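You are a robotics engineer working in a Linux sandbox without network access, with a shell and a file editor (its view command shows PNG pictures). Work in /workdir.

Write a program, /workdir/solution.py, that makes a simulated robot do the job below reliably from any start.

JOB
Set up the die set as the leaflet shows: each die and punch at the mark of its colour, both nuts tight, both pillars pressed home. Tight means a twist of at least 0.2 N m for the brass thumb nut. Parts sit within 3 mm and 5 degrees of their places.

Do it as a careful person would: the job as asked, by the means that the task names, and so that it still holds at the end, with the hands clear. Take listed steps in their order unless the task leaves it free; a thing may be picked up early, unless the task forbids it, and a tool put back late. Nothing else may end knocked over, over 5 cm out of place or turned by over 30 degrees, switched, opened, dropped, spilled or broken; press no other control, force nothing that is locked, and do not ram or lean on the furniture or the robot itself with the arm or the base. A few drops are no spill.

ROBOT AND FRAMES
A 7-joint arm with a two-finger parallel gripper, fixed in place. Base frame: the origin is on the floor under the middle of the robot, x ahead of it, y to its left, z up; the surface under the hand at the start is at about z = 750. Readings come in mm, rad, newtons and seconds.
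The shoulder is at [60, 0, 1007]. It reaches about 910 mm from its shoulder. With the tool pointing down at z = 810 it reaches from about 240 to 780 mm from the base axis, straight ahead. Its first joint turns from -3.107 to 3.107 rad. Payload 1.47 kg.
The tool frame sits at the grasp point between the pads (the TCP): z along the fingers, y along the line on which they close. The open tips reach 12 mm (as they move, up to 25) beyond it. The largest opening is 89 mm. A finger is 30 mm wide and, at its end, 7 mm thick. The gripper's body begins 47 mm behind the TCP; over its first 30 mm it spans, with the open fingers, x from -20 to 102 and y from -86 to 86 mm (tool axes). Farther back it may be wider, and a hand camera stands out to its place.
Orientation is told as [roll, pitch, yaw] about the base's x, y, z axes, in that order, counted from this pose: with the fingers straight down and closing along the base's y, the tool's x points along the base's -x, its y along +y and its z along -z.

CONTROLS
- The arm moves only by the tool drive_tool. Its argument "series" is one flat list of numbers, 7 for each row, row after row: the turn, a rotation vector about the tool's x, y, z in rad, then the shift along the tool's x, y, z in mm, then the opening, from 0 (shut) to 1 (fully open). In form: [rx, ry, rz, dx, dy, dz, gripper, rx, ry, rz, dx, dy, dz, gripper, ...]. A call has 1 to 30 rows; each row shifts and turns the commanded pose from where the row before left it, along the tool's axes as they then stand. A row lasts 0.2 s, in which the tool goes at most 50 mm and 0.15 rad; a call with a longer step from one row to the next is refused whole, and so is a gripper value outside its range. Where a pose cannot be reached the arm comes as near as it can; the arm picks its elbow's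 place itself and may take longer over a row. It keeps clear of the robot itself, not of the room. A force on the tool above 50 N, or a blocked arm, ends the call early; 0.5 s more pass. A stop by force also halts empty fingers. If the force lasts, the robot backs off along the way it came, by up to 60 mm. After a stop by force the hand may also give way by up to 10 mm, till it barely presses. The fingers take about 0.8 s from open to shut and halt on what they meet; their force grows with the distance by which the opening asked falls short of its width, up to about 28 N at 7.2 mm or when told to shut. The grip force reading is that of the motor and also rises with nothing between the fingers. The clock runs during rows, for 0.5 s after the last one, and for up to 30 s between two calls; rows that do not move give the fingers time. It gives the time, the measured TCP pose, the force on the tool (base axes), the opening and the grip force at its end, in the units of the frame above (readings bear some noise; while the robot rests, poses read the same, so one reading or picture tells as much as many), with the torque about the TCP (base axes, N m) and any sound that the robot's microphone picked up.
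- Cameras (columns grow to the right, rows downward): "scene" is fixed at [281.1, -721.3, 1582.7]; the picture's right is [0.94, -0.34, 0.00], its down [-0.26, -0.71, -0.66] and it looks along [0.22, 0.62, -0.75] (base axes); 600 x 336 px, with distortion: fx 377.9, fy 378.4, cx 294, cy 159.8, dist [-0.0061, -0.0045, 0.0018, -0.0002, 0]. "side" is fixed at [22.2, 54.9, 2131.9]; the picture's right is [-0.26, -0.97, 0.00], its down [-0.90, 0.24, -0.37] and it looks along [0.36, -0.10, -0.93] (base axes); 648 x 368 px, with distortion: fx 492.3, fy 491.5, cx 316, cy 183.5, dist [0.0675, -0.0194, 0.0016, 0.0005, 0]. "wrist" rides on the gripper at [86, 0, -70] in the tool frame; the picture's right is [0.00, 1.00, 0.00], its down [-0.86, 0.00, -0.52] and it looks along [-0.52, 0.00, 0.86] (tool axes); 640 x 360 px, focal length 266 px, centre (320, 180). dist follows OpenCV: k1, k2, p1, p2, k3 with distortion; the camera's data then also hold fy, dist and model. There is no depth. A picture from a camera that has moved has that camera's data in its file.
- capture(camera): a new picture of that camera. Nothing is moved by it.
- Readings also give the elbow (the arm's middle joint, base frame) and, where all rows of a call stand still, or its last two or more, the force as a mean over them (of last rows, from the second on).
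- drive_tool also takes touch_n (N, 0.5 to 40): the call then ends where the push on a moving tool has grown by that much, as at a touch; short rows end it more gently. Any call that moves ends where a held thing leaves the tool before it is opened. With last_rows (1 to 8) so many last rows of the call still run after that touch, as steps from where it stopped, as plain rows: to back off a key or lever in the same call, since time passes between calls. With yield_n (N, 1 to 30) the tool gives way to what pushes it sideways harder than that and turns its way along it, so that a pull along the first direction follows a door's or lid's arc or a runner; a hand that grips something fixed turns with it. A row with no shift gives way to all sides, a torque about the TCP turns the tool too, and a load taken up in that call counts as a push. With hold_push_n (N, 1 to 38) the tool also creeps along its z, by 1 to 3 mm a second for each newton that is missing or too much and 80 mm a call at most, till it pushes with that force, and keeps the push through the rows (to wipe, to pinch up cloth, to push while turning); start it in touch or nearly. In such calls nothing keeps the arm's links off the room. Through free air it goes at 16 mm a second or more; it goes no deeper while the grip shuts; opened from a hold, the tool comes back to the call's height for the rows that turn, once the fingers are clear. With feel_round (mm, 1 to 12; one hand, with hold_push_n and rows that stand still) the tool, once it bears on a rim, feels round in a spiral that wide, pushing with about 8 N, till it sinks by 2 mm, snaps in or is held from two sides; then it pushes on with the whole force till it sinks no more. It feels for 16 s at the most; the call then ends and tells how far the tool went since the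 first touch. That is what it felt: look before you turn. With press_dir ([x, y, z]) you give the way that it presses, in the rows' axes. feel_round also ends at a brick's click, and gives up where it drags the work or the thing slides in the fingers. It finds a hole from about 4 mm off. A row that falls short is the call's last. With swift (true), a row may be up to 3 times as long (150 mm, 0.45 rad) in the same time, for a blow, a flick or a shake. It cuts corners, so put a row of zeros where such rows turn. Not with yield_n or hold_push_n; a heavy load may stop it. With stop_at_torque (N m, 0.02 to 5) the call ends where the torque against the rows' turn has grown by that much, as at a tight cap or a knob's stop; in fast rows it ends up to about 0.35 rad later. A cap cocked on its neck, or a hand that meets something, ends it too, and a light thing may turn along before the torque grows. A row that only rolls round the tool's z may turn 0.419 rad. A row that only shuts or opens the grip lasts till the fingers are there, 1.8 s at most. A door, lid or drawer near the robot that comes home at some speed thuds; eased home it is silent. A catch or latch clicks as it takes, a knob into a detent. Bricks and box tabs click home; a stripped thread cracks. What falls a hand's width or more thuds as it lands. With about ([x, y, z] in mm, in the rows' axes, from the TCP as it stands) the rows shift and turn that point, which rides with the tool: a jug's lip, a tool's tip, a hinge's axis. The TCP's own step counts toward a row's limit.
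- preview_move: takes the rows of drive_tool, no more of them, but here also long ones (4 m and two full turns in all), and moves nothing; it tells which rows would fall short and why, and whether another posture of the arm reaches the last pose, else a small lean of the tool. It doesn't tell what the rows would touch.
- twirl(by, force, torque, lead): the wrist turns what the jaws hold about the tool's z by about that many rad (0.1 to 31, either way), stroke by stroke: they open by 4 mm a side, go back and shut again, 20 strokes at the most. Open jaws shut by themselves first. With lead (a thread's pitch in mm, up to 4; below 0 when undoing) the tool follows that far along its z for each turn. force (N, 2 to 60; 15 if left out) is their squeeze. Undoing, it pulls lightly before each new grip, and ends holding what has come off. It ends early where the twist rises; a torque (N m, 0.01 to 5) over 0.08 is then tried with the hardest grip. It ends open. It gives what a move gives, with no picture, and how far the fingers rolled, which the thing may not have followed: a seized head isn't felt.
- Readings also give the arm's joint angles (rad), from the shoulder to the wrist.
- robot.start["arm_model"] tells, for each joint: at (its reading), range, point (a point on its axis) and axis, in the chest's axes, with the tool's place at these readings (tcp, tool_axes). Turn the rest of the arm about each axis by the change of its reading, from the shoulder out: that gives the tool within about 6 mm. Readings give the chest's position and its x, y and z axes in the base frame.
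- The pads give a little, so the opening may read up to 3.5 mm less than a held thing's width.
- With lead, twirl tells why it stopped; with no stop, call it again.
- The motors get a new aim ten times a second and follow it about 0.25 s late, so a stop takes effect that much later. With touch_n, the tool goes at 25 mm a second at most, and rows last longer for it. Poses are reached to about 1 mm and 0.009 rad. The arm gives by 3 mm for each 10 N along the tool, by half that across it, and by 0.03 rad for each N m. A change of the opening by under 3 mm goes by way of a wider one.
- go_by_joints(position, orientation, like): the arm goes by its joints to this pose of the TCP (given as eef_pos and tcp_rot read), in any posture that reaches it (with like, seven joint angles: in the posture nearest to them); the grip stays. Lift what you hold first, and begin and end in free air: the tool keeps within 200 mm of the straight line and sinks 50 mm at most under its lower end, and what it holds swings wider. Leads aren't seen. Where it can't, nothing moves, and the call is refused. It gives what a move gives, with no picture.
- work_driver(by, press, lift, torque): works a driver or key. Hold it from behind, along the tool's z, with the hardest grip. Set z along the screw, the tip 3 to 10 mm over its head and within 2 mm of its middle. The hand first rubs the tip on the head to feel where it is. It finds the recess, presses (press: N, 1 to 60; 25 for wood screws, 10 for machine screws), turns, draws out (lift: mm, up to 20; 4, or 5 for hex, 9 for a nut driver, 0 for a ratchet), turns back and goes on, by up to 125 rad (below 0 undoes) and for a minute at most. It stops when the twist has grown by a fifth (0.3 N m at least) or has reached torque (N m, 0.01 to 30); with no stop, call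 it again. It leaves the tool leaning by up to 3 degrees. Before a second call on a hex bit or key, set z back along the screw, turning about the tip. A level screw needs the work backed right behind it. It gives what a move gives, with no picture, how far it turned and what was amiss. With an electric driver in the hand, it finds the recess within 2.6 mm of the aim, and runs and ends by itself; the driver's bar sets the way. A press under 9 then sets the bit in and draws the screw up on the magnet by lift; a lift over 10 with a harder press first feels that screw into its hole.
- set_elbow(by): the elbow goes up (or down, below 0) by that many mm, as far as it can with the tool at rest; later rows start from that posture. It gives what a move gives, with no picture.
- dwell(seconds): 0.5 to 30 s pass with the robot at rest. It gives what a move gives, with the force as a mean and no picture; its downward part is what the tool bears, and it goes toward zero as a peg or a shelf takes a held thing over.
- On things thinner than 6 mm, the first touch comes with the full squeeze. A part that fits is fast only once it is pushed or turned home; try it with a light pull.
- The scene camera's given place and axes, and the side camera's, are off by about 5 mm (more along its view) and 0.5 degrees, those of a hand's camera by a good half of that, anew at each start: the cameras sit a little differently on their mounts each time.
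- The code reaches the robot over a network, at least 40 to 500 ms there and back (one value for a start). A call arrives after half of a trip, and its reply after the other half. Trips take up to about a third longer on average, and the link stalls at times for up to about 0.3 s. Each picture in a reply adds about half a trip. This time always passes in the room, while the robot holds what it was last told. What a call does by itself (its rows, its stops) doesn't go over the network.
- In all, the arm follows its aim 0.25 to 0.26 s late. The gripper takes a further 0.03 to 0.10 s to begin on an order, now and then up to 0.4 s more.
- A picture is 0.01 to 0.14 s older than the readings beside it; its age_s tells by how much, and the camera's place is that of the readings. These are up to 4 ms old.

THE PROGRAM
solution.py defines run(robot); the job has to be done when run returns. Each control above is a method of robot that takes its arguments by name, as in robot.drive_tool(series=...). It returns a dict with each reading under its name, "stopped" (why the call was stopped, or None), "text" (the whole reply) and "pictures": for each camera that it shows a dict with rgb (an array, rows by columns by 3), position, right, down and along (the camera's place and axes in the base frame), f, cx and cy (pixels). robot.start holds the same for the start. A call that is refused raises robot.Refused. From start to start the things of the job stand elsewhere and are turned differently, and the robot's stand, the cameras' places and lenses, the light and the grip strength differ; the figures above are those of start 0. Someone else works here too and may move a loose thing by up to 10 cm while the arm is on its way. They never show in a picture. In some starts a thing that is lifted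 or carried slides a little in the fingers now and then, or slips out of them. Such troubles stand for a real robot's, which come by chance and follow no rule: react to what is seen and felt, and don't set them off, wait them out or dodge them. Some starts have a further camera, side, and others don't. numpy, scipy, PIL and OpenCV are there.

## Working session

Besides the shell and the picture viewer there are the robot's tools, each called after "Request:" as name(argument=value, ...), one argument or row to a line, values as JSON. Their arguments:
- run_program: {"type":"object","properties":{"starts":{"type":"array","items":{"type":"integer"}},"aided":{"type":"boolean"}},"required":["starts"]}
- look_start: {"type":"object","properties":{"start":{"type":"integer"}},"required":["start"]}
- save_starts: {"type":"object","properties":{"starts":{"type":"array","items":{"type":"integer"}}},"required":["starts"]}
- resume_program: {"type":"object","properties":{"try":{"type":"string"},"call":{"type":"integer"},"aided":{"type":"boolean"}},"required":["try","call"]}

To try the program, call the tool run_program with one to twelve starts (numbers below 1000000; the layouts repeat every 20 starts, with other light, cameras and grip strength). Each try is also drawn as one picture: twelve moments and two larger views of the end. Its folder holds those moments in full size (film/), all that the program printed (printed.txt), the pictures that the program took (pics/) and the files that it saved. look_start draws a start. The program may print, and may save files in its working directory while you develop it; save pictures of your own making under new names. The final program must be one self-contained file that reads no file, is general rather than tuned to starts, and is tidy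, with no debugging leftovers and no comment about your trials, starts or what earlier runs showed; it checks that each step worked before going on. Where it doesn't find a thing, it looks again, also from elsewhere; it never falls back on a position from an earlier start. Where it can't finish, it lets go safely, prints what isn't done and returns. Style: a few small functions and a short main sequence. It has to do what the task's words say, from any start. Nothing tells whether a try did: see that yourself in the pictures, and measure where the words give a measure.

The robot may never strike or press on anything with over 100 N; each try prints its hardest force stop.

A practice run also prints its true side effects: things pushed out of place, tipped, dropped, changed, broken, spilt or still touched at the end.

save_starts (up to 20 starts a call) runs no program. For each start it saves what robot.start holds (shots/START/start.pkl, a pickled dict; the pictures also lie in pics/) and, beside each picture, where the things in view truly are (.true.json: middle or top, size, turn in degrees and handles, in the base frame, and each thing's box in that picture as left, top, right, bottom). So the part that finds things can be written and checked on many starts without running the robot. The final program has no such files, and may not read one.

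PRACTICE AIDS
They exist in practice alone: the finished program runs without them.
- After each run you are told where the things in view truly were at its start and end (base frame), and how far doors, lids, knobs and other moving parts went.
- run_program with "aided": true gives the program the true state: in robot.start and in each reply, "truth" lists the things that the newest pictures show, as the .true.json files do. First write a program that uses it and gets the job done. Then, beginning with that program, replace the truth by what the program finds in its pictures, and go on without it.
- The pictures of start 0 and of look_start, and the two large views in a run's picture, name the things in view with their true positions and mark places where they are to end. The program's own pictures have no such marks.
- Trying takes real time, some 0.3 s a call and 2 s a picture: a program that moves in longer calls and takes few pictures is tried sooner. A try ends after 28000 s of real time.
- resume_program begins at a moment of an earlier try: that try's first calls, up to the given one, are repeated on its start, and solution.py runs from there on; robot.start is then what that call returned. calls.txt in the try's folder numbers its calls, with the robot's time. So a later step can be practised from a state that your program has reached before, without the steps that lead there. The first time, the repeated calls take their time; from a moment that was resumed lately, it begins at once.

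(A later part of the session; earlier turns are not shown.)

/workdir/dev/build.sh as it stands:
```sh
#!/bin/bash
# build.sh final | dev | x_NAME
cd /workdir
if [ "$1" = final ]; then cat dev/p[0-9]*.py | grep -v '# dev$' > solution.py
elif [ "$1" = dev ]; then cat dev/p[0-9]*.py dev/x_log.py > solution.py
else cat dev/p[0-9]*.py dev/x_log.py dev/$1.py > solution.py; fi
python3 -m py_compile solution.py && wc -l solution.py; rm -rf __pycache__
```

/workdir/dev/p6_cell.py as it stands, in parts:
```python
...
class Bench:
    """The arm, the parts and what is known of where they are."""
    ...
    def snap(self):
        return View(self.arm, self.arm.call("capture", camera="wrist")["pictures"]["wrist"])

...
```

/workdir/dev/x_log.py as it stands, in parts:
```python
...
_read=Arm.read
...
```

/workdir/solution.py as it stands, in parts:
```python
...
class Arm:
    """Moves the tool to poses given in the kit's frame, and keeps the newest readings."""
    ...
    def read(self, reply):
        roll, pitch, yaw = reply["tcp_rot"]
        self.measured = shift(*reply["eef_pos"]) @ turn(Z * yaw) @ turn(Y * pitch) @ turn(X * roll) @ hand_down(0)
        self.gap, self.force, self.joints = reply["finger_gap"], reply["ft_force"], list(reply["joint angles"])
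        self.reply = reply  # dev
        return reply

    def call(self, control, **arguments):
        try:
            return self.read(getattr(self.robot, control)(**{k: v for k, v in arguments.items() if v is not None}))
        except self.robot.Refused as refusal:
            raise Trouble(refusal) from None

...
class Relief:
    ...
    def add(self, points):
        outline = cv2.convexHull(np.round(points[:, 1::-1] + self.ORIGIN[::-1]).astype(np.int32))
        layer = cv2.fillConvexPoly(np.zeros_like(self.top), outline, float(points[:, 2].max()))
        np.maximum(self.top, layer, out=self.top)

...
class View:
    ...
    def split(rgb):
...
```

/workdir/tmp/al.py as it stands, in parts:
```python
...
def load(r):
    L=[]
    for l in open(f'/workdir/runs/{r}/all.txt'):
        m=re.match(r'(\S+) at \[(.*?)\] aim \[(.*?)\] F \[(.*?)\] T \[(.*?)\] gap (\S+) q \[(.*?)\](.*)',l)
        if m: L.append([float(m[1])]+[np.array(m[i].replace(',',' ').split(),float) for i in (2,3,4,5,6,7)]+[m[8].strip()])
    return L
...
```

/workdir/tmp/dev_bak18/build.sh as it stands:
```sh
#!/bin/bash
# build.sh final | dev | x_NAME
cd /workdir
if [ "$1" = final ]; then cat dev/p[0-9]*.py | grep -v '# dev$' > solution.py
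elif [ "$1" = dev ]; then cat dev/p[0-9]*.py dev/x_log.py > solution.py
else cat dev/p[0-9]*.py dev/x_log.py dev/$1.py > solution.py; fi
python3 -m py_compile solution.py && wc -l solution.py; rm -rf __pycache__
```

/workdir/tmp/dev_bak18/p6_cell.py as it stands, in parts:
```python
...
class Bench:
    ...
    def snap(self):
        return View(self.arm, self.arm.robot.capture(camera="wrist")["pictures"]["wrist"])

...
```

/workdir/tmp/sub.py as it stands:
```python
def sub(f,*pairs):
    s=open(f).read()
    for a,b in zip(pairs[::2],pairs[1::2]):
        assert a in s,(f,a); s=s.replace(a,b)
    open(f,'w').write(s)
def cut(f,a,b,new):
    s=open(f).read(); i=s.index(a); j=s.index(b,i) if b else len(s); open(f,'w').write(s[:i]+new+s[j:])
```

Request:
run_program(
  starts=[60,62,66,67,68,70,73,78,79,64],
)

```text
start 60: the program crashed; ended at 9 s after 4 calls; force stops 0; side effects: none; picture: runs/020_start60/film.png
truly, at the start (base frame, mm): red die middle [478.0, 194.0, 777.0], turned 62.0 degrees; stripper sleeve middle [748.0, 326.0, 762.0], turned -49.0 degrees; red punch middle [666.0, 170.0, 771.0], turned -23.0 degrees; yellow die middle [488.0, 75.0, 777.0], turned -6.0 degrees; stripper sleeve middle [742.0, 113.0, 774.0], turned 130.0 degrees; yellow punch middle [581.0, 328.0, 776.0], turned -116.0 degrees; green die middle [430.0, 251.0, 762.0], turned 90.0 degrees; stripper sleeve middle [644.0, 221.0, 774.0], turned -15.0 degrees; green punch middle [673.0, 104.0, 788.0], turned 75.0 degrees; blue die middle [544.0, 159.0, 777.0], turned -168.0 degrees; stripper sleeve middle [684.0, 317.0, 762.0], turned 65.0 degrees; blue punch middle [697.0, 215.0, 788.0], turned -90.0 degrees; guide plate middle [524.0, -377.0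, 778.0], turned -90.0 degrees; spacer ring middle [432.0, -378.0, 759.0], turned 30.0 degrees; spacer ring middle [446.0, -164.0, 759.0], turned -55.0 degrees; striker plate middle [524.0, -95.0, 791.0], turned -90.0 degrees
truly, at the end (base frame, mm): red die middle [478.0, 194.0, 777.0], turned 62.0 degrees; stripper sleeve middle [748.0, 326.0, 762.0], turned -49.0 degrees; red punch middle [666.0, 170.0, 771.0], turned -23.0 degrees; yellow die middle [488.0, 75.0, 777.0], turned -6.0 degrees; stripper sleeve middle [742.0, 113.0, 774.0], turned 130.0 degrees; yellow punch middle [581.0, 328.0, 776.0], turned -116.0 degrees; green die middle [430.0, 251.0, 762.0], turned 90.0 degrees; stripper sleeve middle [644.0, 221.0, 774.0], turned -15.0 degrees; green punch middle [673.0, 104.0, 788.0], turned 75.0 degrees; blue die middle [544.0, 159.0, 777.0], turned -168.0 degrees; stripper sleeve middle [684.0, 317.0, 762.0], turned 65.0 degrees; blue punch middle [697.0, 215.0, 788.0], turned -90.0 degrees; guide plate middle [524.0, -377.0, 778.0], turned -90.0 degrees; spacer ring middle [432.0, -378.0, 759.0], turned 30.0 degrees; spacer ring middle [446.0, -164.0, 759.0], turned -55.0 degrees; striker plate middle [524.0, -95.0, 791.0], turned -90.0 degrees
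Traceback (most recent call last):
  File "solution.py", line 1246, in run
    assemble(bench, bench.survey())
                    ~~~~~~~~~~~~^^
  File "solution.py", line 950, in survey
    colours, views = self.find_kit()
                     ~~~~~~~~~~~~~^^
  File "solution.py", line 932, in find_kit
    view = self.look(np.array([x, y, 0]), 370, slant)
  File "solution.py", line 914, in look
    return self.snap()
           ~~~~~~~~~^^
  File "solution.py", line 1260, in _snap
    r=self.arm.robot.capture(camera="wrist"); TRUTH[:]=r.get('truth',[]); _snap.n+=1; _snap.r=dict(eef_pos=r["eef_pos"]); _read(self.arm,r); _snap.pic={k:v for k,v in r['pictures']['wrist'].items() if k!='rgb'}
                                                                                                           ~^^^^^^^^^^^
KeyError: 'eef_pos'

start 62: the program crashed; ended at 8 s after 4 calls; force stops 0; side effects: none; picture: runs/020_start62/film.png
truly, at the start (base frame, mm): red die middle [475.0, 277.0, 777.0], turned 166.0 degrees; stripper sleeve middle [675.0, 425.0, 762.0], turned -78.0 degrees; red punch middle [697.0, 260.0, 788.0], turned -90.0 degrees; yellow die middle [442.0, 150.0, 765.0], turned -163.0 degrees; stripper sleeve middle [743.0, 213.0, 774.0], turned -44.0 degrees; yellow punch middle [578.0, 419.0, 776.0], turned 93.0 degrees; green die middle [481.0, 378.0, 777.0], turned -146.0 degrees; stripper sleeve middle [473.0, 316.0, 774.0], turned -94.0 degrees; green punch middle [697.0, 205.0, 788.0], turned -90.0 degrees; blue die middle [527.0, 260.0, 777.0], turned -90.0 degrees; stripper sleeve middle [781.0, 411.0, 762.0], turned -123.0 degrees; blue punch middle [697.0, 315.0, 788.0], turned -90.0 degrees; guide plate middle [524.0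, -277.0, 778.0], turned -90.0 degrees; spacer ring middle [767.0, -225.0, 759.0], turned 37.0 degrees; spacer ring middle [446.0, -167.0, 759.0], turned 8.0 degrees; striker plate middle [524.0, 5.0, 791.0], turned -90.0 degrees
truly, at the end (base frame, mm): red die middle [475.0, 277.0, 777.0], turned 166.0 degrees; stripper sleeve middle [675.0, 425.0, 762.0], turned -78.0 degrees; red punch middle [697.0, 260.0, 788.0], turned -90.0 degrees; yellow die middle [442.0, 150.0, 765.0], turned -163.0 degrees; stripper sleeve middle [743.0, 213.0, 774.0], turned -44.0 degrees; yellow punch middle [578.0, 419.0, 776.0], turned 93.0 degrees; green die middle [481.0, 378.0, 777.0], turned -146.0 degrees; stripper sleeve middle [473.0, 316.0, 774.0], turned -94.0 degrees; green punch middle [697.0, 205.0, 788.0], turned -90.0 degrees; blue die middle [527.0, 260.0, 777.0], turned -90.0 degrees; stripper sleeve middle [781.0, 411.0, 762.0], turned -123.0 degrees; blue punch middle [697.0, 315.0, 788.0], turned -90.0 degrees; guide plate middle [524.0, -277.0, 778.0], turned -90.0 degrees; spacer ring middle [767.0, -225.0, 759.0], turned 37.0 degrees; spacer ring middle [446.0, -167.0, 759.0], turned 8.0 degrees; striker plate middle [524.0, 5.0, 791.0], turned -90.0 degrees
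Traceback (most recent call last):
  File "solution.py", line 1246, in run
    assemble(bench, bench.survey())
                    ~~~~~~~~~~~~^^
  File "solution.py", line 950, in survey
    colours, views = self.find_kit()
                     ~~~~~~~~~~~~~^^
  File "solution.py", line 932, in find_kit
    view = self.look(np.array([x, y, 0]), 370, slant)
  File "solution.py", line 914, in look
    return self.snap()
           ~~~~~~~~~^^
  File "solution.py", line 1260, in _snap
    r=self.arm.robot.capture(camera="wrist"); TRUTH[:]=r.get('truth',[]); _snap.n+=1; _snap.r=dict(eef_pos=r["eef_pos"]); _read(self.arm,r); _snap.pic={k:v for k,v in r['pictures']['wrist'].items() if k!='rgb'}
                                                                                                           ~^^^^^^^^^^^
KeyError: 'eef_pos'

start 66: the program crashed; ended at 11 s after 5 calls; force stops 0; side effects: none; picture: runs/020_start66/film.png
truly, at the start (base frame, mm): red die middle [531.0, 244.0, 777.0], turned -91.0 degrees; stripper sleeve middle [591.0, 200.0, 774.0], turned 48.0 degrees; red punch middle [667.0, 166.0, 771.0], turned 3.0 degrees; yellow die middle [437.0, 74.0, 762.0], turned -88.0 degrees; stripper sleeve middle [692.0, 374.0, 762.0], turned 61.0 degrees; yellow punch middle [623.0, 380.0, 764.0], turned -114.0 degrees; green die middle [602.0, 303.0, 777.0], turned -85.0 degrees; stripper sleeve middle [507.0, 162.0, 774.0], turned 73.0 degrees; green punch middle [726.0, 148.0, 788.0], turned -142.0 degrees; blue die middle [441.0, 186.0, 763.0], turned -89.0 degrees; stripper sleeve middle [643.0, 307.0, 774.0], turned -180.0 degrees; blue punch middle [657.0, 246.0, 788.0], turned 11.0 degrees; guide plate middle [524.0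, -327.0, 778.0], turned -90.0 degrees; spacer ring middle [449.0, -86.0, 759.0], turned 74.0 degrees; spacer ring middle [475.0, -133.0, 771.0], turned 172.0 degrees; striker plate middle [524.0, -45.0, 791.0], turned -90.0 degrees
truly, at the end (base frame, mm): red die middle [531.0, 244.0, 777.0], turned -91.0 degrees; stripper sleeve middle [591.0, 200.0, 774.0], turned 48.0 degrees; red punch middle [667.0, 166.0, 771.0], turned 3.0 degrees; yellow die middle [437.0, 74.0, 762.0], turned -88.0 degrees; stripper sleeve middle [692.0, 374.0, 762.0], turned 61.0 degrees; yellow punch middle [623.0, 380.0, 764.0], turned -114.0 degrees; green die middle [602.0, 303.0, 777.0], turned -85.0 degrees; stripper sleeve middle [507.0, 162.0, 774.0], turned 73.0 degrees; green punch middle [726.0, 148.0, 788.0], turned -142.0 degrees; blue die middle [441.0, 186.0, 763.0], turned -89.0 degrees; stripper sleeve middle [643.0, 307.0, 774.0], turned -180.0 degrees; blue punch middle [657.0, 246.0, 788.0], turned 11.0 degrees; guide plate middle [524.0, -327.0, 778.0], turned -90.0 degrees; spacer ring middle [449.0, -86.0, 759.0], turned 74.0 degrees; spacer ring middle [475.0, -133.0, 771.0], turned 172.0 degrees; striker plate middle [524.0, -45.0, 791.0], turned -90.0 degrees
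Traceback (most recent call last):
  File "solution.py", line 1246, in run
    assemble(bench, bench.survey())
                    ~~~~~~~~~~~~^^
  File "solution.py", line 950, in survey
    colours, views = self.find_kit()
                     ~~~~~~~~~~~~~^^
  File "solution.py", line 932, in find_kit
    view = self.look(np.array([x, y, 0]), 370, slant)
  File "solution.py", line 914, in look
    return self.snap()
           ~~~~~~~~~^^
  File "solution.py", line 1260, in _snap
    r=self.arm.robot.capture(camera="wrist"); TRUTH[:]=r.get('truth',[]); _snap.n+=1; _snap.r=dict(eef_pos=r["eef_pos"]); _read(self.arm,r); _snap.pic={k:v for k,v in r['pictures']['wrist'].items() if k!='rgb'}
                                                                                                           ~^^^^^^^^^^^
KeyError: 'eef_pos'

start 67: the program crashed; ended at 7 s after 4 calls; force stops 0; side effects: none; picture: runs/020_start67/film.png
truly, at the start (base frame, mm): red die middle [527.0, 315.0, 777.0], turned -90.0 degrees; stripper sleeve middle [429.0, 211.0, 762.0], turned -80.0 degrees; red punch middle [697.0, 260.0, 788.0], turned -90.0 degrees; yellow die middle [498.0, 218.0, 777.0], turned -110.0 degrees; stripper sleeve middle [683.0, 422.0, 760.0], turned -177.0 degrees; yellow punch middle [775.0, 408.0, 759.0], turned -57.0 degrees; green die middle [544.0, 432.0, 763.0], turned -180.0 degrees; stripper sleeve middle [447.0, 62.0, 762.0], turned -113.0 degrees; green punch middle [691.0, 181.0, 788.0], turned -11.0 degrees; blue die middle [433.0, 279.0, 762.0], turned 90.0 degrees; stripper sleeve middle [645.0, 385.0, 774.0], turned -7.0 degrees; blue punch middle [753.0, 323.0, 788.0], turned -150.0 degrees; guide plate middle [524.0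, -277.0, 778.0], turned -90.0 degrees; spacer ring middle [737.0, -231.0, 771.0], turned -88.0 degrees; spacer ring middle [575.0, -276.0, 771.0], turned 116.0 degrees; striker plate middle [431.0, -42.0, 781.0], turned 20.0 degrees
truly, at the end (base frame, mm): red die middle [527.0, 315.0, 777.0], turned -90.0 degrees; stripper sleeve middle [429.0, 211.0, 762.0], turned -80.0 degrees; red punch middle [697.0, 260.0, 788.0], turned -90.0 degrees; yellow die middle [498.0, 218.0, 777.0], turned -110.0 degrees; stripper sleeve middle [683.0, 422.0, 760.0], turned -177.0 degrees; yellow punch middle [775.0, 408.0, 759.0], turned -57.0 degrees; green die middle [544.0, 432.0, 763.0], turned -180.0 degrees; stripper sleeve middle [447.0, 62.0, 762.0], turned -113.0 degrees; green punch middle [691.0, 181.0, 788.0], turned -11.0 degrees; blue die middle [433.0, 279.0, 762.0], turned 90.0 degrees; stripper sleeve middle [645.0, 385.0, 774.0], turned -7.0 degrees; blue punch middle [753.0, 323.0, 788.0], turned -150.0 degrees; guide plate middle [524.0, -277.0, 778.0], turned -90.0 degrees; spacer ring middle [737.0, -231.0, 771.0], turned -88.0 degrees; spacer ring middle [575.0, -276.0, 771.0], turned 116.0 degrees; striker plate middle [431.0, -42.0, 781.0], turned 20.0 degrees
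Traceback (most recent call last):
  File "solution.py", line 1246, in run
    assemble(bench, bench.survey())
                    ~~~~~~~~~~~~^^
  File "solution.py", line 950, in survey
    colours, views = self.find_kit()
                     ~~~~~~~~~~~~~^^
  File "solution.py", line 932, in find_kit
    view = self.look(np.array([x, y, 0]), 370, slant)
  File "solution.py", line 914, in look
    return self.snap()
           ~~~~~~~~~^^
  File "solution.py", line 1260, in _snap
    r=self.arm.robot.capture(camera="wrist"); TRUTH[:]=r.get('truth',[]); _snap.n+=1; _snap.r=dict(eef_pos=r["eef_pos"]); _read(self.arm,r); _snap.pic={k:v for k,v in r['pictures']['wrist'].items() if k!='rgb'}
                                                                                                           ~^^^^^^^^^^^
KeyError: 'eef_pos'

start 68: the program crashed; ended at 7 s after 4 calls; force stops 0; side effects: none; picture: runs/020_start68/film.png
truly, at the start (base frame, mm): red die middle [631.0, 268.0, 777.0], turned -41.0 degrees; stripper sleeve middle [549.0, -163.0, 774.0], turned 31.0 degrees; red punch middle [651.0, 163.0, 771.0], turned -143.0 degrees; yellow die middle [554.0, 139.0, 777.0], turned 20.0 degrees; stripper sleeve middle [439.0, 138.0, 762.0], turned -132.0 degrees; yellow punch middle [697.0, 363.0, 776.0], turned 139.0 degrees; green die middle [568.0, 349.0, 777.0], turned -179.0 degrees; stripper sleeve middle [644.0, 325.0, 774.0], turned -170.0 degrees; green punch middle [740.0, 138.0, 788.0], turned 69.0 degrees; blue die middle [527.0, 210.0, 777.0], turned -90.0 degrees; stripper sleeve middle [750.0, 302.0, 774.0], turned -147.0 degrees; blue punch middle [788.0, 227.0, 776.0], turned -93.0 degrees; guide plate middle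 [524.0, -327.0, 778.0], turned -90.0 degrees; spacer ring middle [435.0, -8.0, 759.0], turned 74.0 degrees; spacer ring middle [661.0, -272.0, 771.0], turned 111.0 degrees; striker plate middle [457.0, -86.0, 782.0], turned 10.0 degrees
truly, at the end (base frame, mm): red die middle [631.0, 268.0, 777.0], turned -41.0 degrees; stripper sleeve middle [549.0, -163.0, 774.0], turned 31.0 degrees; red punch middle [651.0, 163.0, 771.0], turned -143.0 degrees; yellow die middle [554.0, 139.0, 777.0], turned 20.0 degrees; stripper sleeve middle [439.0, 138.0, 762.0], turned -132.0 degrees; yellow punch middle [697.0, 363.0, 776.0], turned 139.0 degrees; green die middle [568.0, 349.0, 777.0], turned -179.0 degrees; stripper sleeve middle [644.0, 325.0, 774.0], turned -170.0 degrees; green punch middle [740.0, 138.0, 788.0], turned 69.0 degrees; blue die middle [527.0, 210.0, 777.0], turned -90.0 degrees; stripper sleeve middle [750.0, 302.0, 774.0], turned -147.0 degrees; blue punch middle [788.0, 227.0, 776.0], turned -93.0 degrees; guide plate middle [524.0, -327.0, 778.0], turned -90.0 degrees; spacer ring middle [435.0, -8.0, 759.0], turned 74.0 degrees; spacer ring middle [661.0, -272.0, 771.0], turned 111.0 degrees; striker plate middle [457.0, -86.0, 782.0], turned 10.0 degrees
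Traceback (most recent call last):
  File "solution.py", line 1246, in run
    assemble(bench, bench.survey())
                    ~~~~~~~~~~~~^^
  File "solution.py", line 950, in survey
    colours, views = self.find_kit()
                     ~~~~~~~~~~~~~^^
  File "solution.py", line 932, in find_kit
    view = self.look(np.array([x, y, 0]), 370, slant)
  File "solution.py", line 914, in look
    return self.snap()
           ~~~~~~~~~^^
  File "solution.py", line 1260, in _snap
    r=self.arm.robot.capture(camera="wrist"); TRUTH[:]=r.get('truth',[]); _snap.n+=1; _snap.r=dict(eef_pos=r["eef_pos"]); _read(self.arm,r); _snap.pic={k:v for k,v in r['pictures']['wrist'].items() if k!='rgb'}
                                                                                                           ~^^^^^^^^^^^
KeyError: 'eef_pos'

start 70: the program crashed; ended at 9 s after 4 calls; force stops 0; side effects: none; picture: runs/020_start70/film.png
truly, at the start (base frame, mm): red die middle [527.0, 265.0, 777.0], turned -90.0 degrees; stripper sleeve middle [782.0, 245.0, 762.0], turned -46.0 degrees; red punch middle [734.0, 242.0, 771.0], turned -170.0 degrees; yellow die middle [474.0, 184.0, 777.0], turned -36.0 degrees; stripper sleeve middle [438.0, 364.0, 762.0], turned -66.0 degrees; yellow punch middle [655.0, 327.0, 788.0], turned -49.0 degrees; green die middle [435.0, 310.0, 765.0], turned 52.0 degrees; stripper sleeve middle [539.0, 344.0, 774.0], turned -79.0 degrees; green punch middle [652.0, 143.0, 788.0], turned 174.0 degrees; blue die middle [446.0, 260.0, 763.0], turned -92.0 degrees; stripper sleeve middle [607.0, 381.0, 760.0], turned -4.0 degrees; blue punch middle [647.0, 278.0, 788.0], turned -1.0 degrees; guide plate middle [524.0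, -327.0, 778.0], turned -90.0 degrees; spacer ring middle [746.0, -288.0, 771.0], turned -12.0 degrees; spacer ring middle [432.0, -335.0, 759.0], turned 88.0 degrees; striker plate middle [425.0, 3.0, 780.0], turned -42.0 degrees
truly, at the end (base frame, mm): red die middle [527.0, 265.0, 777.0], turned -90.0 degrees; stripper sleeve middle [782.0, 245.0, 762.0], turned -46.0 degrees; red punch middle [734.0, 242.0, 771.0], turned -170.0 degrees; yellow die middle [474.0, 184.0, 777.0], turned -36.0 degrees; stripper sleeve middle [438.0, 364.0, 762.0], turned -66.0 degrees; yellow punch middle [655.0, 327.0, 788.0], turned -49.0 degrees; green die middle [435.0, 310.0, 765.0], turned 52.0 degrees; stripper sleeve middle [539.0, 344.0, 774.0], turned -79.0 degrees; green punch middle [652.0, 143.0, 788.0], turned 174.0 degrees; blue die middle [446.0, 260.0, 763.0], turned -92.0 degrees; stripper sleeve middle [607.0, 381.0, 760.0], turned -4.0 degrees; blue punch middle [647.0, 278.0, 788.0], turned -1.0 degrees; guide plate middle [524.0, -327.0, 778.0], turned -90.0 degrees; spacer ring middle [746.0, -288.0, 771.0], turned -12.0 degrees; spacer ring middle [432.0, -335.0, 759.0], turned 88.0 degrees; striker plate middle [425.0, 3.0, 780.0], turned -42.0 degrees
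Traceback (most recent call last):
  File "solution.py", line 1246, in run
    assemble(bench, bench.survey())
                    ~~~~~~~~~~~~^^
  File "solution.py", line 950, in survey
    colours, views = self.find_kit()
                     ~~~~~~~~~~~~~^^
  File "solution.py", line 932, in find_kit
    view = self.look(np.array([x, y, 0]), 370, slant)
  File "solution.py", line 914, in look
    return self.snap()
           ~~~~~~~~~^^
  File "solution.py", line 1260, in _snap
    r=self.arm.robot.capture(camera="wrist"); TRUTH[:]=r.get('truth',[]); _snap.n+=1; _snap.r=dict(eef_pos=r["eef_pos"]); _read(self.arm,r); _snap.pic={k:v for k,v in r['pictures']['wrist'].items() if k!='rgb'}
                                                                                                           ~^^^^^^^^^^^
KeyError: 'eef_pos'

start 73: the program crashed; ended at 8 s after 4 calls; force stops 0; side effects: none; picture: runs/020_start73/film.png
truly, at the start (base frame, mm): red die middle [527.0, 265.0, 777.0], turned -90.0 degrees; stripper sleeve middle [450.0, 106.0, 762.0], turned 16.0 degrees; red punch middle [633.0, 206.0, 771.0], turned 104.0 degrees; yellow die middle [527.0, 155.0, 777.0], turned -90.0 degrees; stripper sleeve middle [441.0, -21.0, 762.0], turned 142.0 degrees; yellow punch middle [556.0, 314.0, 788.0], turned 12.0 degrees; green die middle [486.0, 297.0, 777.0], turned 85.0 degrees; stripper sleeve middle [671.0, 377.0, 762.0], turned 23.0 degrees; green punch middle [697.0, 155.0, 788.0], turned -90.0 degrees; blue die middle [424.0, 247.0, 765.0], turned 156.0 degrees; stripper sleeve middle [486.0, 378.0, 762.0], turned -100.0 degrees; blue punch middle [697.0, 265.0, 788.0], turned -90.0 degrees; guide plate middle [524.0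, -327.0, 778.0], turned -90.0 degrees; spacer ring middle [750.0, -299.0, 771.0], turned -137.0 degrees; spacer ring middle [470.0, -302.0, 771.0], turned 167.0 degrees; striker plate middle [524.0, -45.0, 791.0], turned -90.0 degrees
truly, at the end (base frame, mm): red die middle [527.0, 265.0, 777.0], turned -90.0 degrees; stripper sleeve middle [450.0, 106.0, 762.0], turned 16.0 degrees; red punch middle [633.0, 206.0, 771.0], turned 104.0 degrees; yellow die middle [527.0, 155.0, 777.0], turned -90.0 degrees; stripper sleeve middle [441.0, -21.0, 762.0], turned 142.0 degrees; yellow punch middle [556.0, 314.0, 788.0], turned 12.0 degrees; green die middle [486.0, 297.0, 777.0], turned 85.0 degrees; stripper sleeve middle [671.0, 377.0, 762.0], turned 23.0 degrees; green punch middle [697.0, 155.0, 788.0], turned -90.0 degrees; blue die middle [424.0, 247.0, 765.0], turned 156.0 degrees; stripper sleeve middle [486.0, 378.0, 762.0], turned -100.0 degrees; blue punch middle [697.0, 265.0, 788.0], turned -90.0 degrees; guide plate middle [524.0, -327.0, 778.0], turned -90.0 degrees; spacer ring middle [750.0, -299.0, 771.0], turned -137.0 degrees; spacer ring middle [470.0, -302.0, 771.0], turned 167.0 degrees; striker plate middle [524.0, -45.0, 791.0], turned -90.0 degrees
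Traceback (most recent call last):
  File "solution.py", line 1246, in run
    assemble(bench, bench.survey())
                    ~~~~~~~~~~~~^^
  File "solution.py", line 950, in survey
    colours, views = self.find_kit()
                     ~~~~~~~~~~~~~^^
  File "solution.py", line 932, in find_kit
    view = self.look(np.array([x, y, 0]), 370, slant)
  File "solution.py", line 914, in look
    return self.snap()
           ~~~~~~~~~^^
  File "solution.py", line 1260, in _snap
    r=self.arm.robot.capture(camera="wrist"); TRUTH[:]=r.get('truth',[]); _snap.n+=1; _snap.r=dict(eef_pos=r["eef_pos"]); _read(self.arm,r); _snap.pic={k:v for k,v in r['pictures']['wrist'].items() if k!='rgb'}
                                                                                                           ~^^^^^^^^^^^
KeyError: 'eef_pos'

start 78: the program crashed; ended at 10 s after 4 calls; force stops 0; side effects: none; picture: runs/020_start78/film.png
truly, at the start (base frame, mm): red die middle [527.0, 315.0, 777.0], turned -90.0 degrees; stripper sleeve middle [449.0, 409.0, 762.0], turned -69.0 degrees; red punch middle [763.0, 292.0, 765.0], turned -110.0 degrees; yellow die middle [589.0, 210.0, 777.0], turned 22.0 degrees; stripper sleeve middle [746.0, 24.0, 774.0], turned 22.0 degrees; yellow punch middle [656.0, 429.0, 776.0], turned 78.0 degrees; green die middle [432.0, 363.0, 763.0], turned 91.0 degrees; stripper sleeve middle [563.0, 106.0, 774.0], turned -56.0 degrees; green punch middle [697.0, 205.0, 788.0], turned -90.0 degrees; blue die middle [545.0, 270.0, 777.0], turned 112.0 degrees; stripper sleeve middle [751.0, 421.0, 762.0], turned 72.0 degrees; blue punch middle [751.0, 342.0, 788.0], turned -58.0 degrees; guide plate middle [524.0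, -277.0, 778.0], turned -90.0 degrees; spacer ring middle [453.0, -144.0, 759.0], turned 90.0 degrees; spacer ring middle [533.0, -114.0, 771.0], turned -119.0 degrees; striker plate middle [456.0, 153.0, 781.0], turned -84.0 degrees
truly, at the end (base frame, mm): red die middle [527.0, 315.0, 777.0], turned -90.0 degrees; stripper sleeve middle [449.0, 409.0, 762.0], turned -69.0 degrees; red punch middle [763.0, 292.0, 765.0], turned -110.0 degrees; yellow die middle [589.0, 210.0, 777.0], turned 22.0 degrees; stripper sleeve middle [746.0, 24.0, 774.0], turned 22.0 degrees; yellow punch middle [656.0, 429.0, 776.0], turned 78.0 degrees; green die middle [432.0, 363.0, 763.0], turned 91.0 degrees; stripper sleeve middle [563.0, 106.0, 774.0], turned -56.0 degrees; green punch middle [697.0, 205.0, 788.0], turned -90.0 degrees; blue die middle [545.0, 270.0, 777.0], turned 112.0 degrees; stripper sleeve middle [751.0, 421.0, 762.0], turned 72.0 degrees; blue punch middle [751.0, 342.0, 788.0], turned -58.0 degrees; guide plate middle [524.0, -277.0, 778.0], turned -90.0 degrees; spacer ring middle [453.0, -144.0, 759.0], turned 90.0 degrees; spacer ring middle [533.0, -114.0, 771.0], turned -119.0 degrees; striker plate middle [456.0, 153.0, 781.0], turned -84.0 degrees
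Traceback (most recent call last):
  File "solution.py", line 1246, in run
    assemble(bench, bench.survey())
                    ~~~~~~~~~~~~^^
  File "solution.py", line 950, in survey
    colours, views = self.find_kit()
                     ~~~~~~~~~~~~~^^
  File "solution.py", line 932, in find_kit
    view = self.look(np.array([x, y, 0]), 370, slant)
  File "solution.py", line 914, in look
    return self.snap()
           ~~~~~~~~~^^
  File "solution.py", line 1260, in _snap
    r=self.arm.robot.capture(camera="wrist"); TRUTH[:]=r.get('truth',[]); _snap.n+=1; _snap.r=dict(eef_pos=r["eef_pos"]); _read(self.arm,r); _snap.pic={k:v for k,v in r['pictures']['wrist'].items() if k!='rgb'}
                                                                                                           ~^^^^^^^^^^^
KeyError: 'eef_pos'

start 79: the program crashed; ended at 8 s after 4 calls; force stops 0; side effects: none; picture: runs/020_start79/film.png
truly, at the start (base frame, mm): red die middle [500.0, 331.0, 777.0], turned 152.0 degrees; stripper sleeve middle [579.0, 175.0, 774.0], turned 162.0 degrees; red punch middle [647.0, 268.0, 771.0], turned -10.0 degrees; yellow die middle [528.0, 181.0, 777.0], turned -48.0 degrees; stripper sleeve middle [443.0, 301.0, 762.0], turned 12.0 degrees; yellow punch middle [741.0, 367.0, 788.0], turned 11.0 degrees; green die middle [627.0, 428.0, 765.0], turned -45.0 degrees; stripper sleeve middle [568.0, 333.0, 774.0], turned 35.0 degrees; green punch middle [670.0, 212.0, 788.0], turned 99.0 degrees; blue die middle [565.0, 244.0, 777.0], turned -117.0 degrees; stripper sleeve middle [569.0, 388.0, 774.0], turned 141.0 degrees; blue punch middle [720.0, 303.0, 788.0], turned 113.0 degrees; guide plate middle [524.0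, -277.0, 778.0], turned -90.0 degrees; spacer ring middle [780.0, -216.0, 759.0], turned -148.0 degrees; spacer ring middle [655.0, -219.0, 771.0], turned -117.0 degrees; striker plate middle [444.0, 2.0, 777.0], turned 91.0 degrees
truly, at the end (base frame, mm): red die middle [500.0, 331.0, 777.0], turned 152.0 degrees; stripper sleeve middle [579.0, 175.0, 774.0], turned 162.0 degrees; red punch middle [647.0, 268.0, 771.0], turned -10.0 degrees; yellow die middle [528.0, 181.0, 777.0], turned -48.0 degrees; stripper sleeve middle [443.0, 301.0, 762.0], turned 12.0 degrees; yellow punch middle [741.0, 367.0, 788.0], turned 11.0 degrees; green die middle [627.0, 428.0, 765.0], turned -45.0 degrees; stripper sleeve middle [568.0, 333.0, 774.0], turned 35.0 degrees; green punch middle [670.0, 212.0, 788.0], turned 99.0 degrees; blue die middle [565.0, 244.0, 777.0], turned -117.0 degrees; stripper sleeve middle [569.0, 388.0, 774.0], turned 141.0 degrees; blue punch middle [720.0, 303.0, 788.0], turned 113.0 degrees; guide plate middle [524.0, -277.0, 778.0], turned -90.0 degrees; spacer ring middle [780.0, -216.0, 759.0], turned -148.0 degrees; spacer ring middle [655.0, -219.0, 771.0], turned -117.0 degrees; striker plate middle [444.0, 2.0, 777.0], turned 91.0 degrees
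Traceback (most recent call last):
  File "solution.py", line 1246, in run
    assemble(bench, bench.survey())
                    ~~~~~~~~~~~~^^
  File "solution.py", line 950, in survey
    colours, views = self.find_kit()
                     ~~~~~~~~~~~~~^^
  File "solution.py", line 932, in find_kit
    view = self.look(np.array([x, y, 0]), 370, slant)
  File "solution.py", line 914, in look
    return self.snap()
           ~~~~~~~~~^^
  File "solution.py", line 1260, in _snap
    r=self.arm.robot.capture(camera="wrist"); TRUTH[:]=r.get('truth',[]); _snap.n+=1; _snap.r=dict(eef_pos=r["eef_pos"]); _read(self.arm,r); _snap.pic={k:v for k,v in r['pictures']['wrist'].items() if k!='rgb'}
                                                                                                           ~^^^^^^^^^^^
KeyError: 'eef_pos'

start 64: the program crashed; ended at 8 s after 4 calls; force stops 0; side effects: none; picture: runs/020_start64/film.png
truly, at the start (base frame, mm): red die middle [582.0, 230.0, 777.0], turned -50.0 degrees; stripper sleeve middle [450.0, 126.0, 762.0], turned -65.0 degrees; red punch middle [784.0, 184.0, 776.0], turned -108.0 degrees; yellow die middle [576.0, 6.0, 777.0], turned 32.0 degrees; stripper sleeve middle [581.0, 145.0, 774.0], turned 56.0 degrees; yellow punch middle [756.0, 265.0, 788.0], turned -17.0 degrees; green die middle [489.0, 274.0, 777.0], turned 0.0 degrees; stripper sleeve middle [457.0, 328.0, 762.0], turned 22.0 degrees; green punch middle [689.0, 76.0, 788.0], turned -154.0 degrees; blue die middle [507.0, 155.0, 777.0], turned 129.0 degrees; stripper sleeve middle [616.0, 82.0, 774.0], turned -148.0 degrees; blue punch middle [735.0, 221.0, 788.0], turned 20.0 degrees; guide plate middle [524.0, -377.0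, 778.0], turned -90.0 degrees; spacer ring middle [525.0, -69.0, 771.0], turned -166.0 degrees; spacer ring middle [736.0, -215.0, 771.0], turned -104.0 degrees; striker plate middle [429.0, -97.0, 777.0], turned 81.0 degrees
truly, at the end (base frame, mm): red die middle [582.0, 230.0, 777.0], turned -50.0 degrees; stripper sleeve middle [450.0, 126.0, 762.0], turned -65.0 degrees; red punch middle [784.0, 184.0, 776.0], turned -108.0 degrees; yellow die middle [576.0, 6.0, 777.0], turned 32.0 degrees; stripper sleeve middle [581.0, 145.0, 774.0], turned 56.0 degrees; yellow punch middle [756.0, 265.0, 788.0], turned -17.0 degrees; green die middle [489.0, 274.0, 777.0], turned 0.0 degrees; stripper sleeve middle [457.0, 328.0, 762.0], turned 22.0 degrees; green punch middle [689.0, 76.0, 788.0], turned -154.0 degrees; blue die middle [507.0, 155.0, 777.0], turned 129.0 degrees; stripper sleeve middle [616.0, 82.0, 774.0], turned -148.0 degrees; blue punch middle [735.0, 221.0, 788.0], turned 20.0 degrees; guide plate middle [524.0, -377.0, 778.0], turned -90.0 degrees; spacer ring middle [525.0, -69.0, 771.0], turned -166.0 degrees; spacer ring middle [736.0, -215.0, 771.0], turned -104.0 degrees; striker plate middle [429.0, -97.0, 777.0], turned 81.0 degrees
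Traceback (most recent call last):
  File "solution.py", line 1246, in run
    assemble(bench, bench.survey())
                    ~~~~~~~~~~~~^^
  File "solution.py", line 950, in survey
    colours, views = self.find_kit()
                     ~~~~~~~~~~~~~^^
  File "solution.py", line 932, in find_kit
    view = self.look(np.array([x, y, 0]), 370, slant)
  File "solution.py", line 914, in look
    return self.snap()
           ~~~~~~~~~^^
  File "solution.py", line 1260, in _snap
    r=self.arm.robot.capture(camera="wrist"); TRUTH[:]=r.get('truth',[]); _snap.n+=1; _snap.r=dict(eef_pos=r["eef_pos"]); _read(self.arm,r); _snap.pic={k:v for k,v in r['pictures']['wrist'].items() if k!='rgb'}
                                                                                                           ~^^^^^^^^^^^
KeyError: 'eef_pos'
```

```bash
cd /workdir && python3 - <<'E'
exec(open('tmp/sub.py').read())
sub('dev/p6_cell.py','self.arm.call("capture", camera="wrist")["pictures"]','self.arm.robot.capture(camera="wrist")["pictures"]')
sub('dev/x_log.py','_snap.r=dict(eef_pos=r["eef_pos"]); _read(self.arm,r);','_snap.r=dict(eef_pos=self.arm.reply["eef_pos"]);')
E
dev/build.sh dev
cat > dev/mock.py <<'E'
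# smoke test of solution.py: perfect arm, recorded pictures (nearest camera pose), stubbed close measurement
import sys,os,json,glob,numpy as np,runpy,time
from PIL import Image
from scipy.spatial.transform import Rotation as R
RUN='/workdir/runs/'+(sys.argv[1] if len(sys.argv)>1 else '018_start51')
os.makedirs('/tmp/mock',exist_ok=True); os.chdir('/tmp/mock'); os.system('rm -f *')
G={'__name__':'__main__'}; exec(compile(open('/workdir/solution.py').read(),'/workdir/solution.py','exec'),G)
F=sorted(glob.glob(RUN+'/pics/*wrist.json'),key=lambda f:int(f.split('/')[-1].split('_')[0]))[1:]
rng=np.random.default_rng(1)
class Robot:
    class Refused(Exception): pass
    def __init__(s): s.T=G['shift'](392,0,1065)@G['hand_down'](0); s.gap=88.7; s.t=0; s.n=0; s.w=0; s.start=s.r()
    def r(s,stopped=None,text=''):
        s.t+=1
        return {'t':s.t,'eef_pos':s.T[:3,3].tolist(),'tcp_rot':R.from_matrix((s.T@G['hand_down'](0))[:3,:3]).as_euler('xyz').tolist(),'finger_gap':s.gap,'ft_force':[0,0,0],'ft_torque':[0,0,0],'joint angles':[0,0,rng.random()*.4,1.6,0,1.6,0],'stopped':stopped,'text':text}
    def drive_tool(s,series,touch_n=None,hold_push_n=None,feel_round=None,press_dir=None,yield_n=None):
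        json.dumps([series,touch_n,hold_push_n,feel_round,press_dir]); A=np.reshape(series,(-1,7)); assert 1<=len(A)<=30
        for a in A:
            assert np.linalg.norm(a[:3])<=.15 and np.linalg.norm(a[3:6])<=50 and 0<=a[6]<=1,a
            s.T=s.T@G['shift'](*a[3:6])@G['turn'](a[:3])
        if A[-1,6]>0: s.w=0
        s.gap=max(s.w,A[-1,6]*88.8); return s.r(text='heard: snap')
    def go_by_joints(s,position,orientation,like):
        json.dumps([position,orientation,like]); s.T=G['shift'](*position); s.T[:3,:3]=R.from_euler('xyz',orientation).as_matrix(); s.T=s.T@G['hand_down'](0); return s.r()
    def set_elbow(s,by): return s.r()
    def twirl(s,by,lead,torque,force=15): s.gap=39; return s.r('the twist at the wrist rose to the torque asked for' if rng.random()<.5 else None)
    def capture(s,camera):
        f=F[s.n%30]; s.n+=1; p=json.load(open(f)); p['rgb']=np.array(Image.open(f[:-4]+'png').convert('RGB'))
        Rm=np.transpose([p[k] for k in("right","down","along")]); B.arm.measured=B.arm.measured.copy(); B.arm.measured[:3,3]=np.array(p['position'])+Rm@np.linalg.inv(G['CAMERA'])[:3,3]
        return {'pictures':{'wrist':p}}
rob=Robot(); Bench,Arm=G['Bench'],G['Arm']
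_i=Bench.__init__
def init(s,r):
    global B; B=s; _i(s,r)
Bench.__init__=init
_m=Bench.measure; seen=set()
def measure(s,part):
    if part.kind not in seen: seen.add(part.kind); _m(s,part)
    for up in (0,7.5):
        g=G['shift'](0,0,up)@part.goal
        if np.linalg.norm((part.head-g[:3,3])[:2])<3 and (part.kind!='nut' or up or part.pose is part.goal): return g
    return part.pose
Bench.measure=measure
_p=G['pick']; _g=Arm.grip; N=[0]
def pick(b,part,plan):
    N[0]+=1; b.arm.w=0 if N[0] in(2,3) else plan.width; return _p(b,part,plan)
def grip(s,o):
    if o==0: rob.w=s.w
    _g(s,o)
G['pick']=pick; Arm.grip=grip
t=time.time(); G['run'](rob); print('calls',rob.t,'pictures',rob.n,round(time.time()-t),'s')
E
OMP_NUM_THREADS=1 timeout 570 python3 dev/mock.py; grep -E 'GONE|TROUBLE' /tmp/mock/log.txt | head
```

```text
1283 solution.py
yellow die: the grip missed
yellow die: the grip missed
pillar: it is not fast
pillar: it is not fast
pillar: it is not fast
pillar: it is not fast
pillar: it is not fast
pillar: it is not fast
pillar: it is not fast
pillar: it is not fast
pillar: it is not fast
pillar: it is not fast
pillar: it is not fast
pillar: it is not fast
pillar: it is not fast
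pillar: it is not fast
pillar: it is not fast
pillar: it is not fast
pillar: it is not fast
pillar: it is not fast
Not done: pillar, pillar, sleeve, sleeve, sleeve, sleeve, red punch, yellow punch, green punch, blue punch, striker plate
calls 909 pictures 176 133 s
TROUBLE yellow die the grip missed
TROUBLE yellow die the grip missed
GONE yellow die
TROUBLE pillar it is not fast
TROUBLE pillar it is not fast
GONE guide plate
GONE pillar
TROUBLE pillar it is not fast
TROUBLE pillar it is not fast
TROUBLE pillar it is not fast
```

```bash
cd /workdir && python3 - <<'E'
exec(open('tmp/sub.py').read())
sub('dev/mock.py',"        if A[-1,6]>0: s.w=0\n","        if hold_push_n==14: s.T[2,3]+=4\n        if A[-1,6]>0: s.w=0\n")
E
OMP_NUM_THREADS=1 timeout 570 python3 dev/mock.py
```

```text
yellow die: the grip missed
yellow die: the grip missed
The die set is put together.
calls 570 pictures 95 118 s
```

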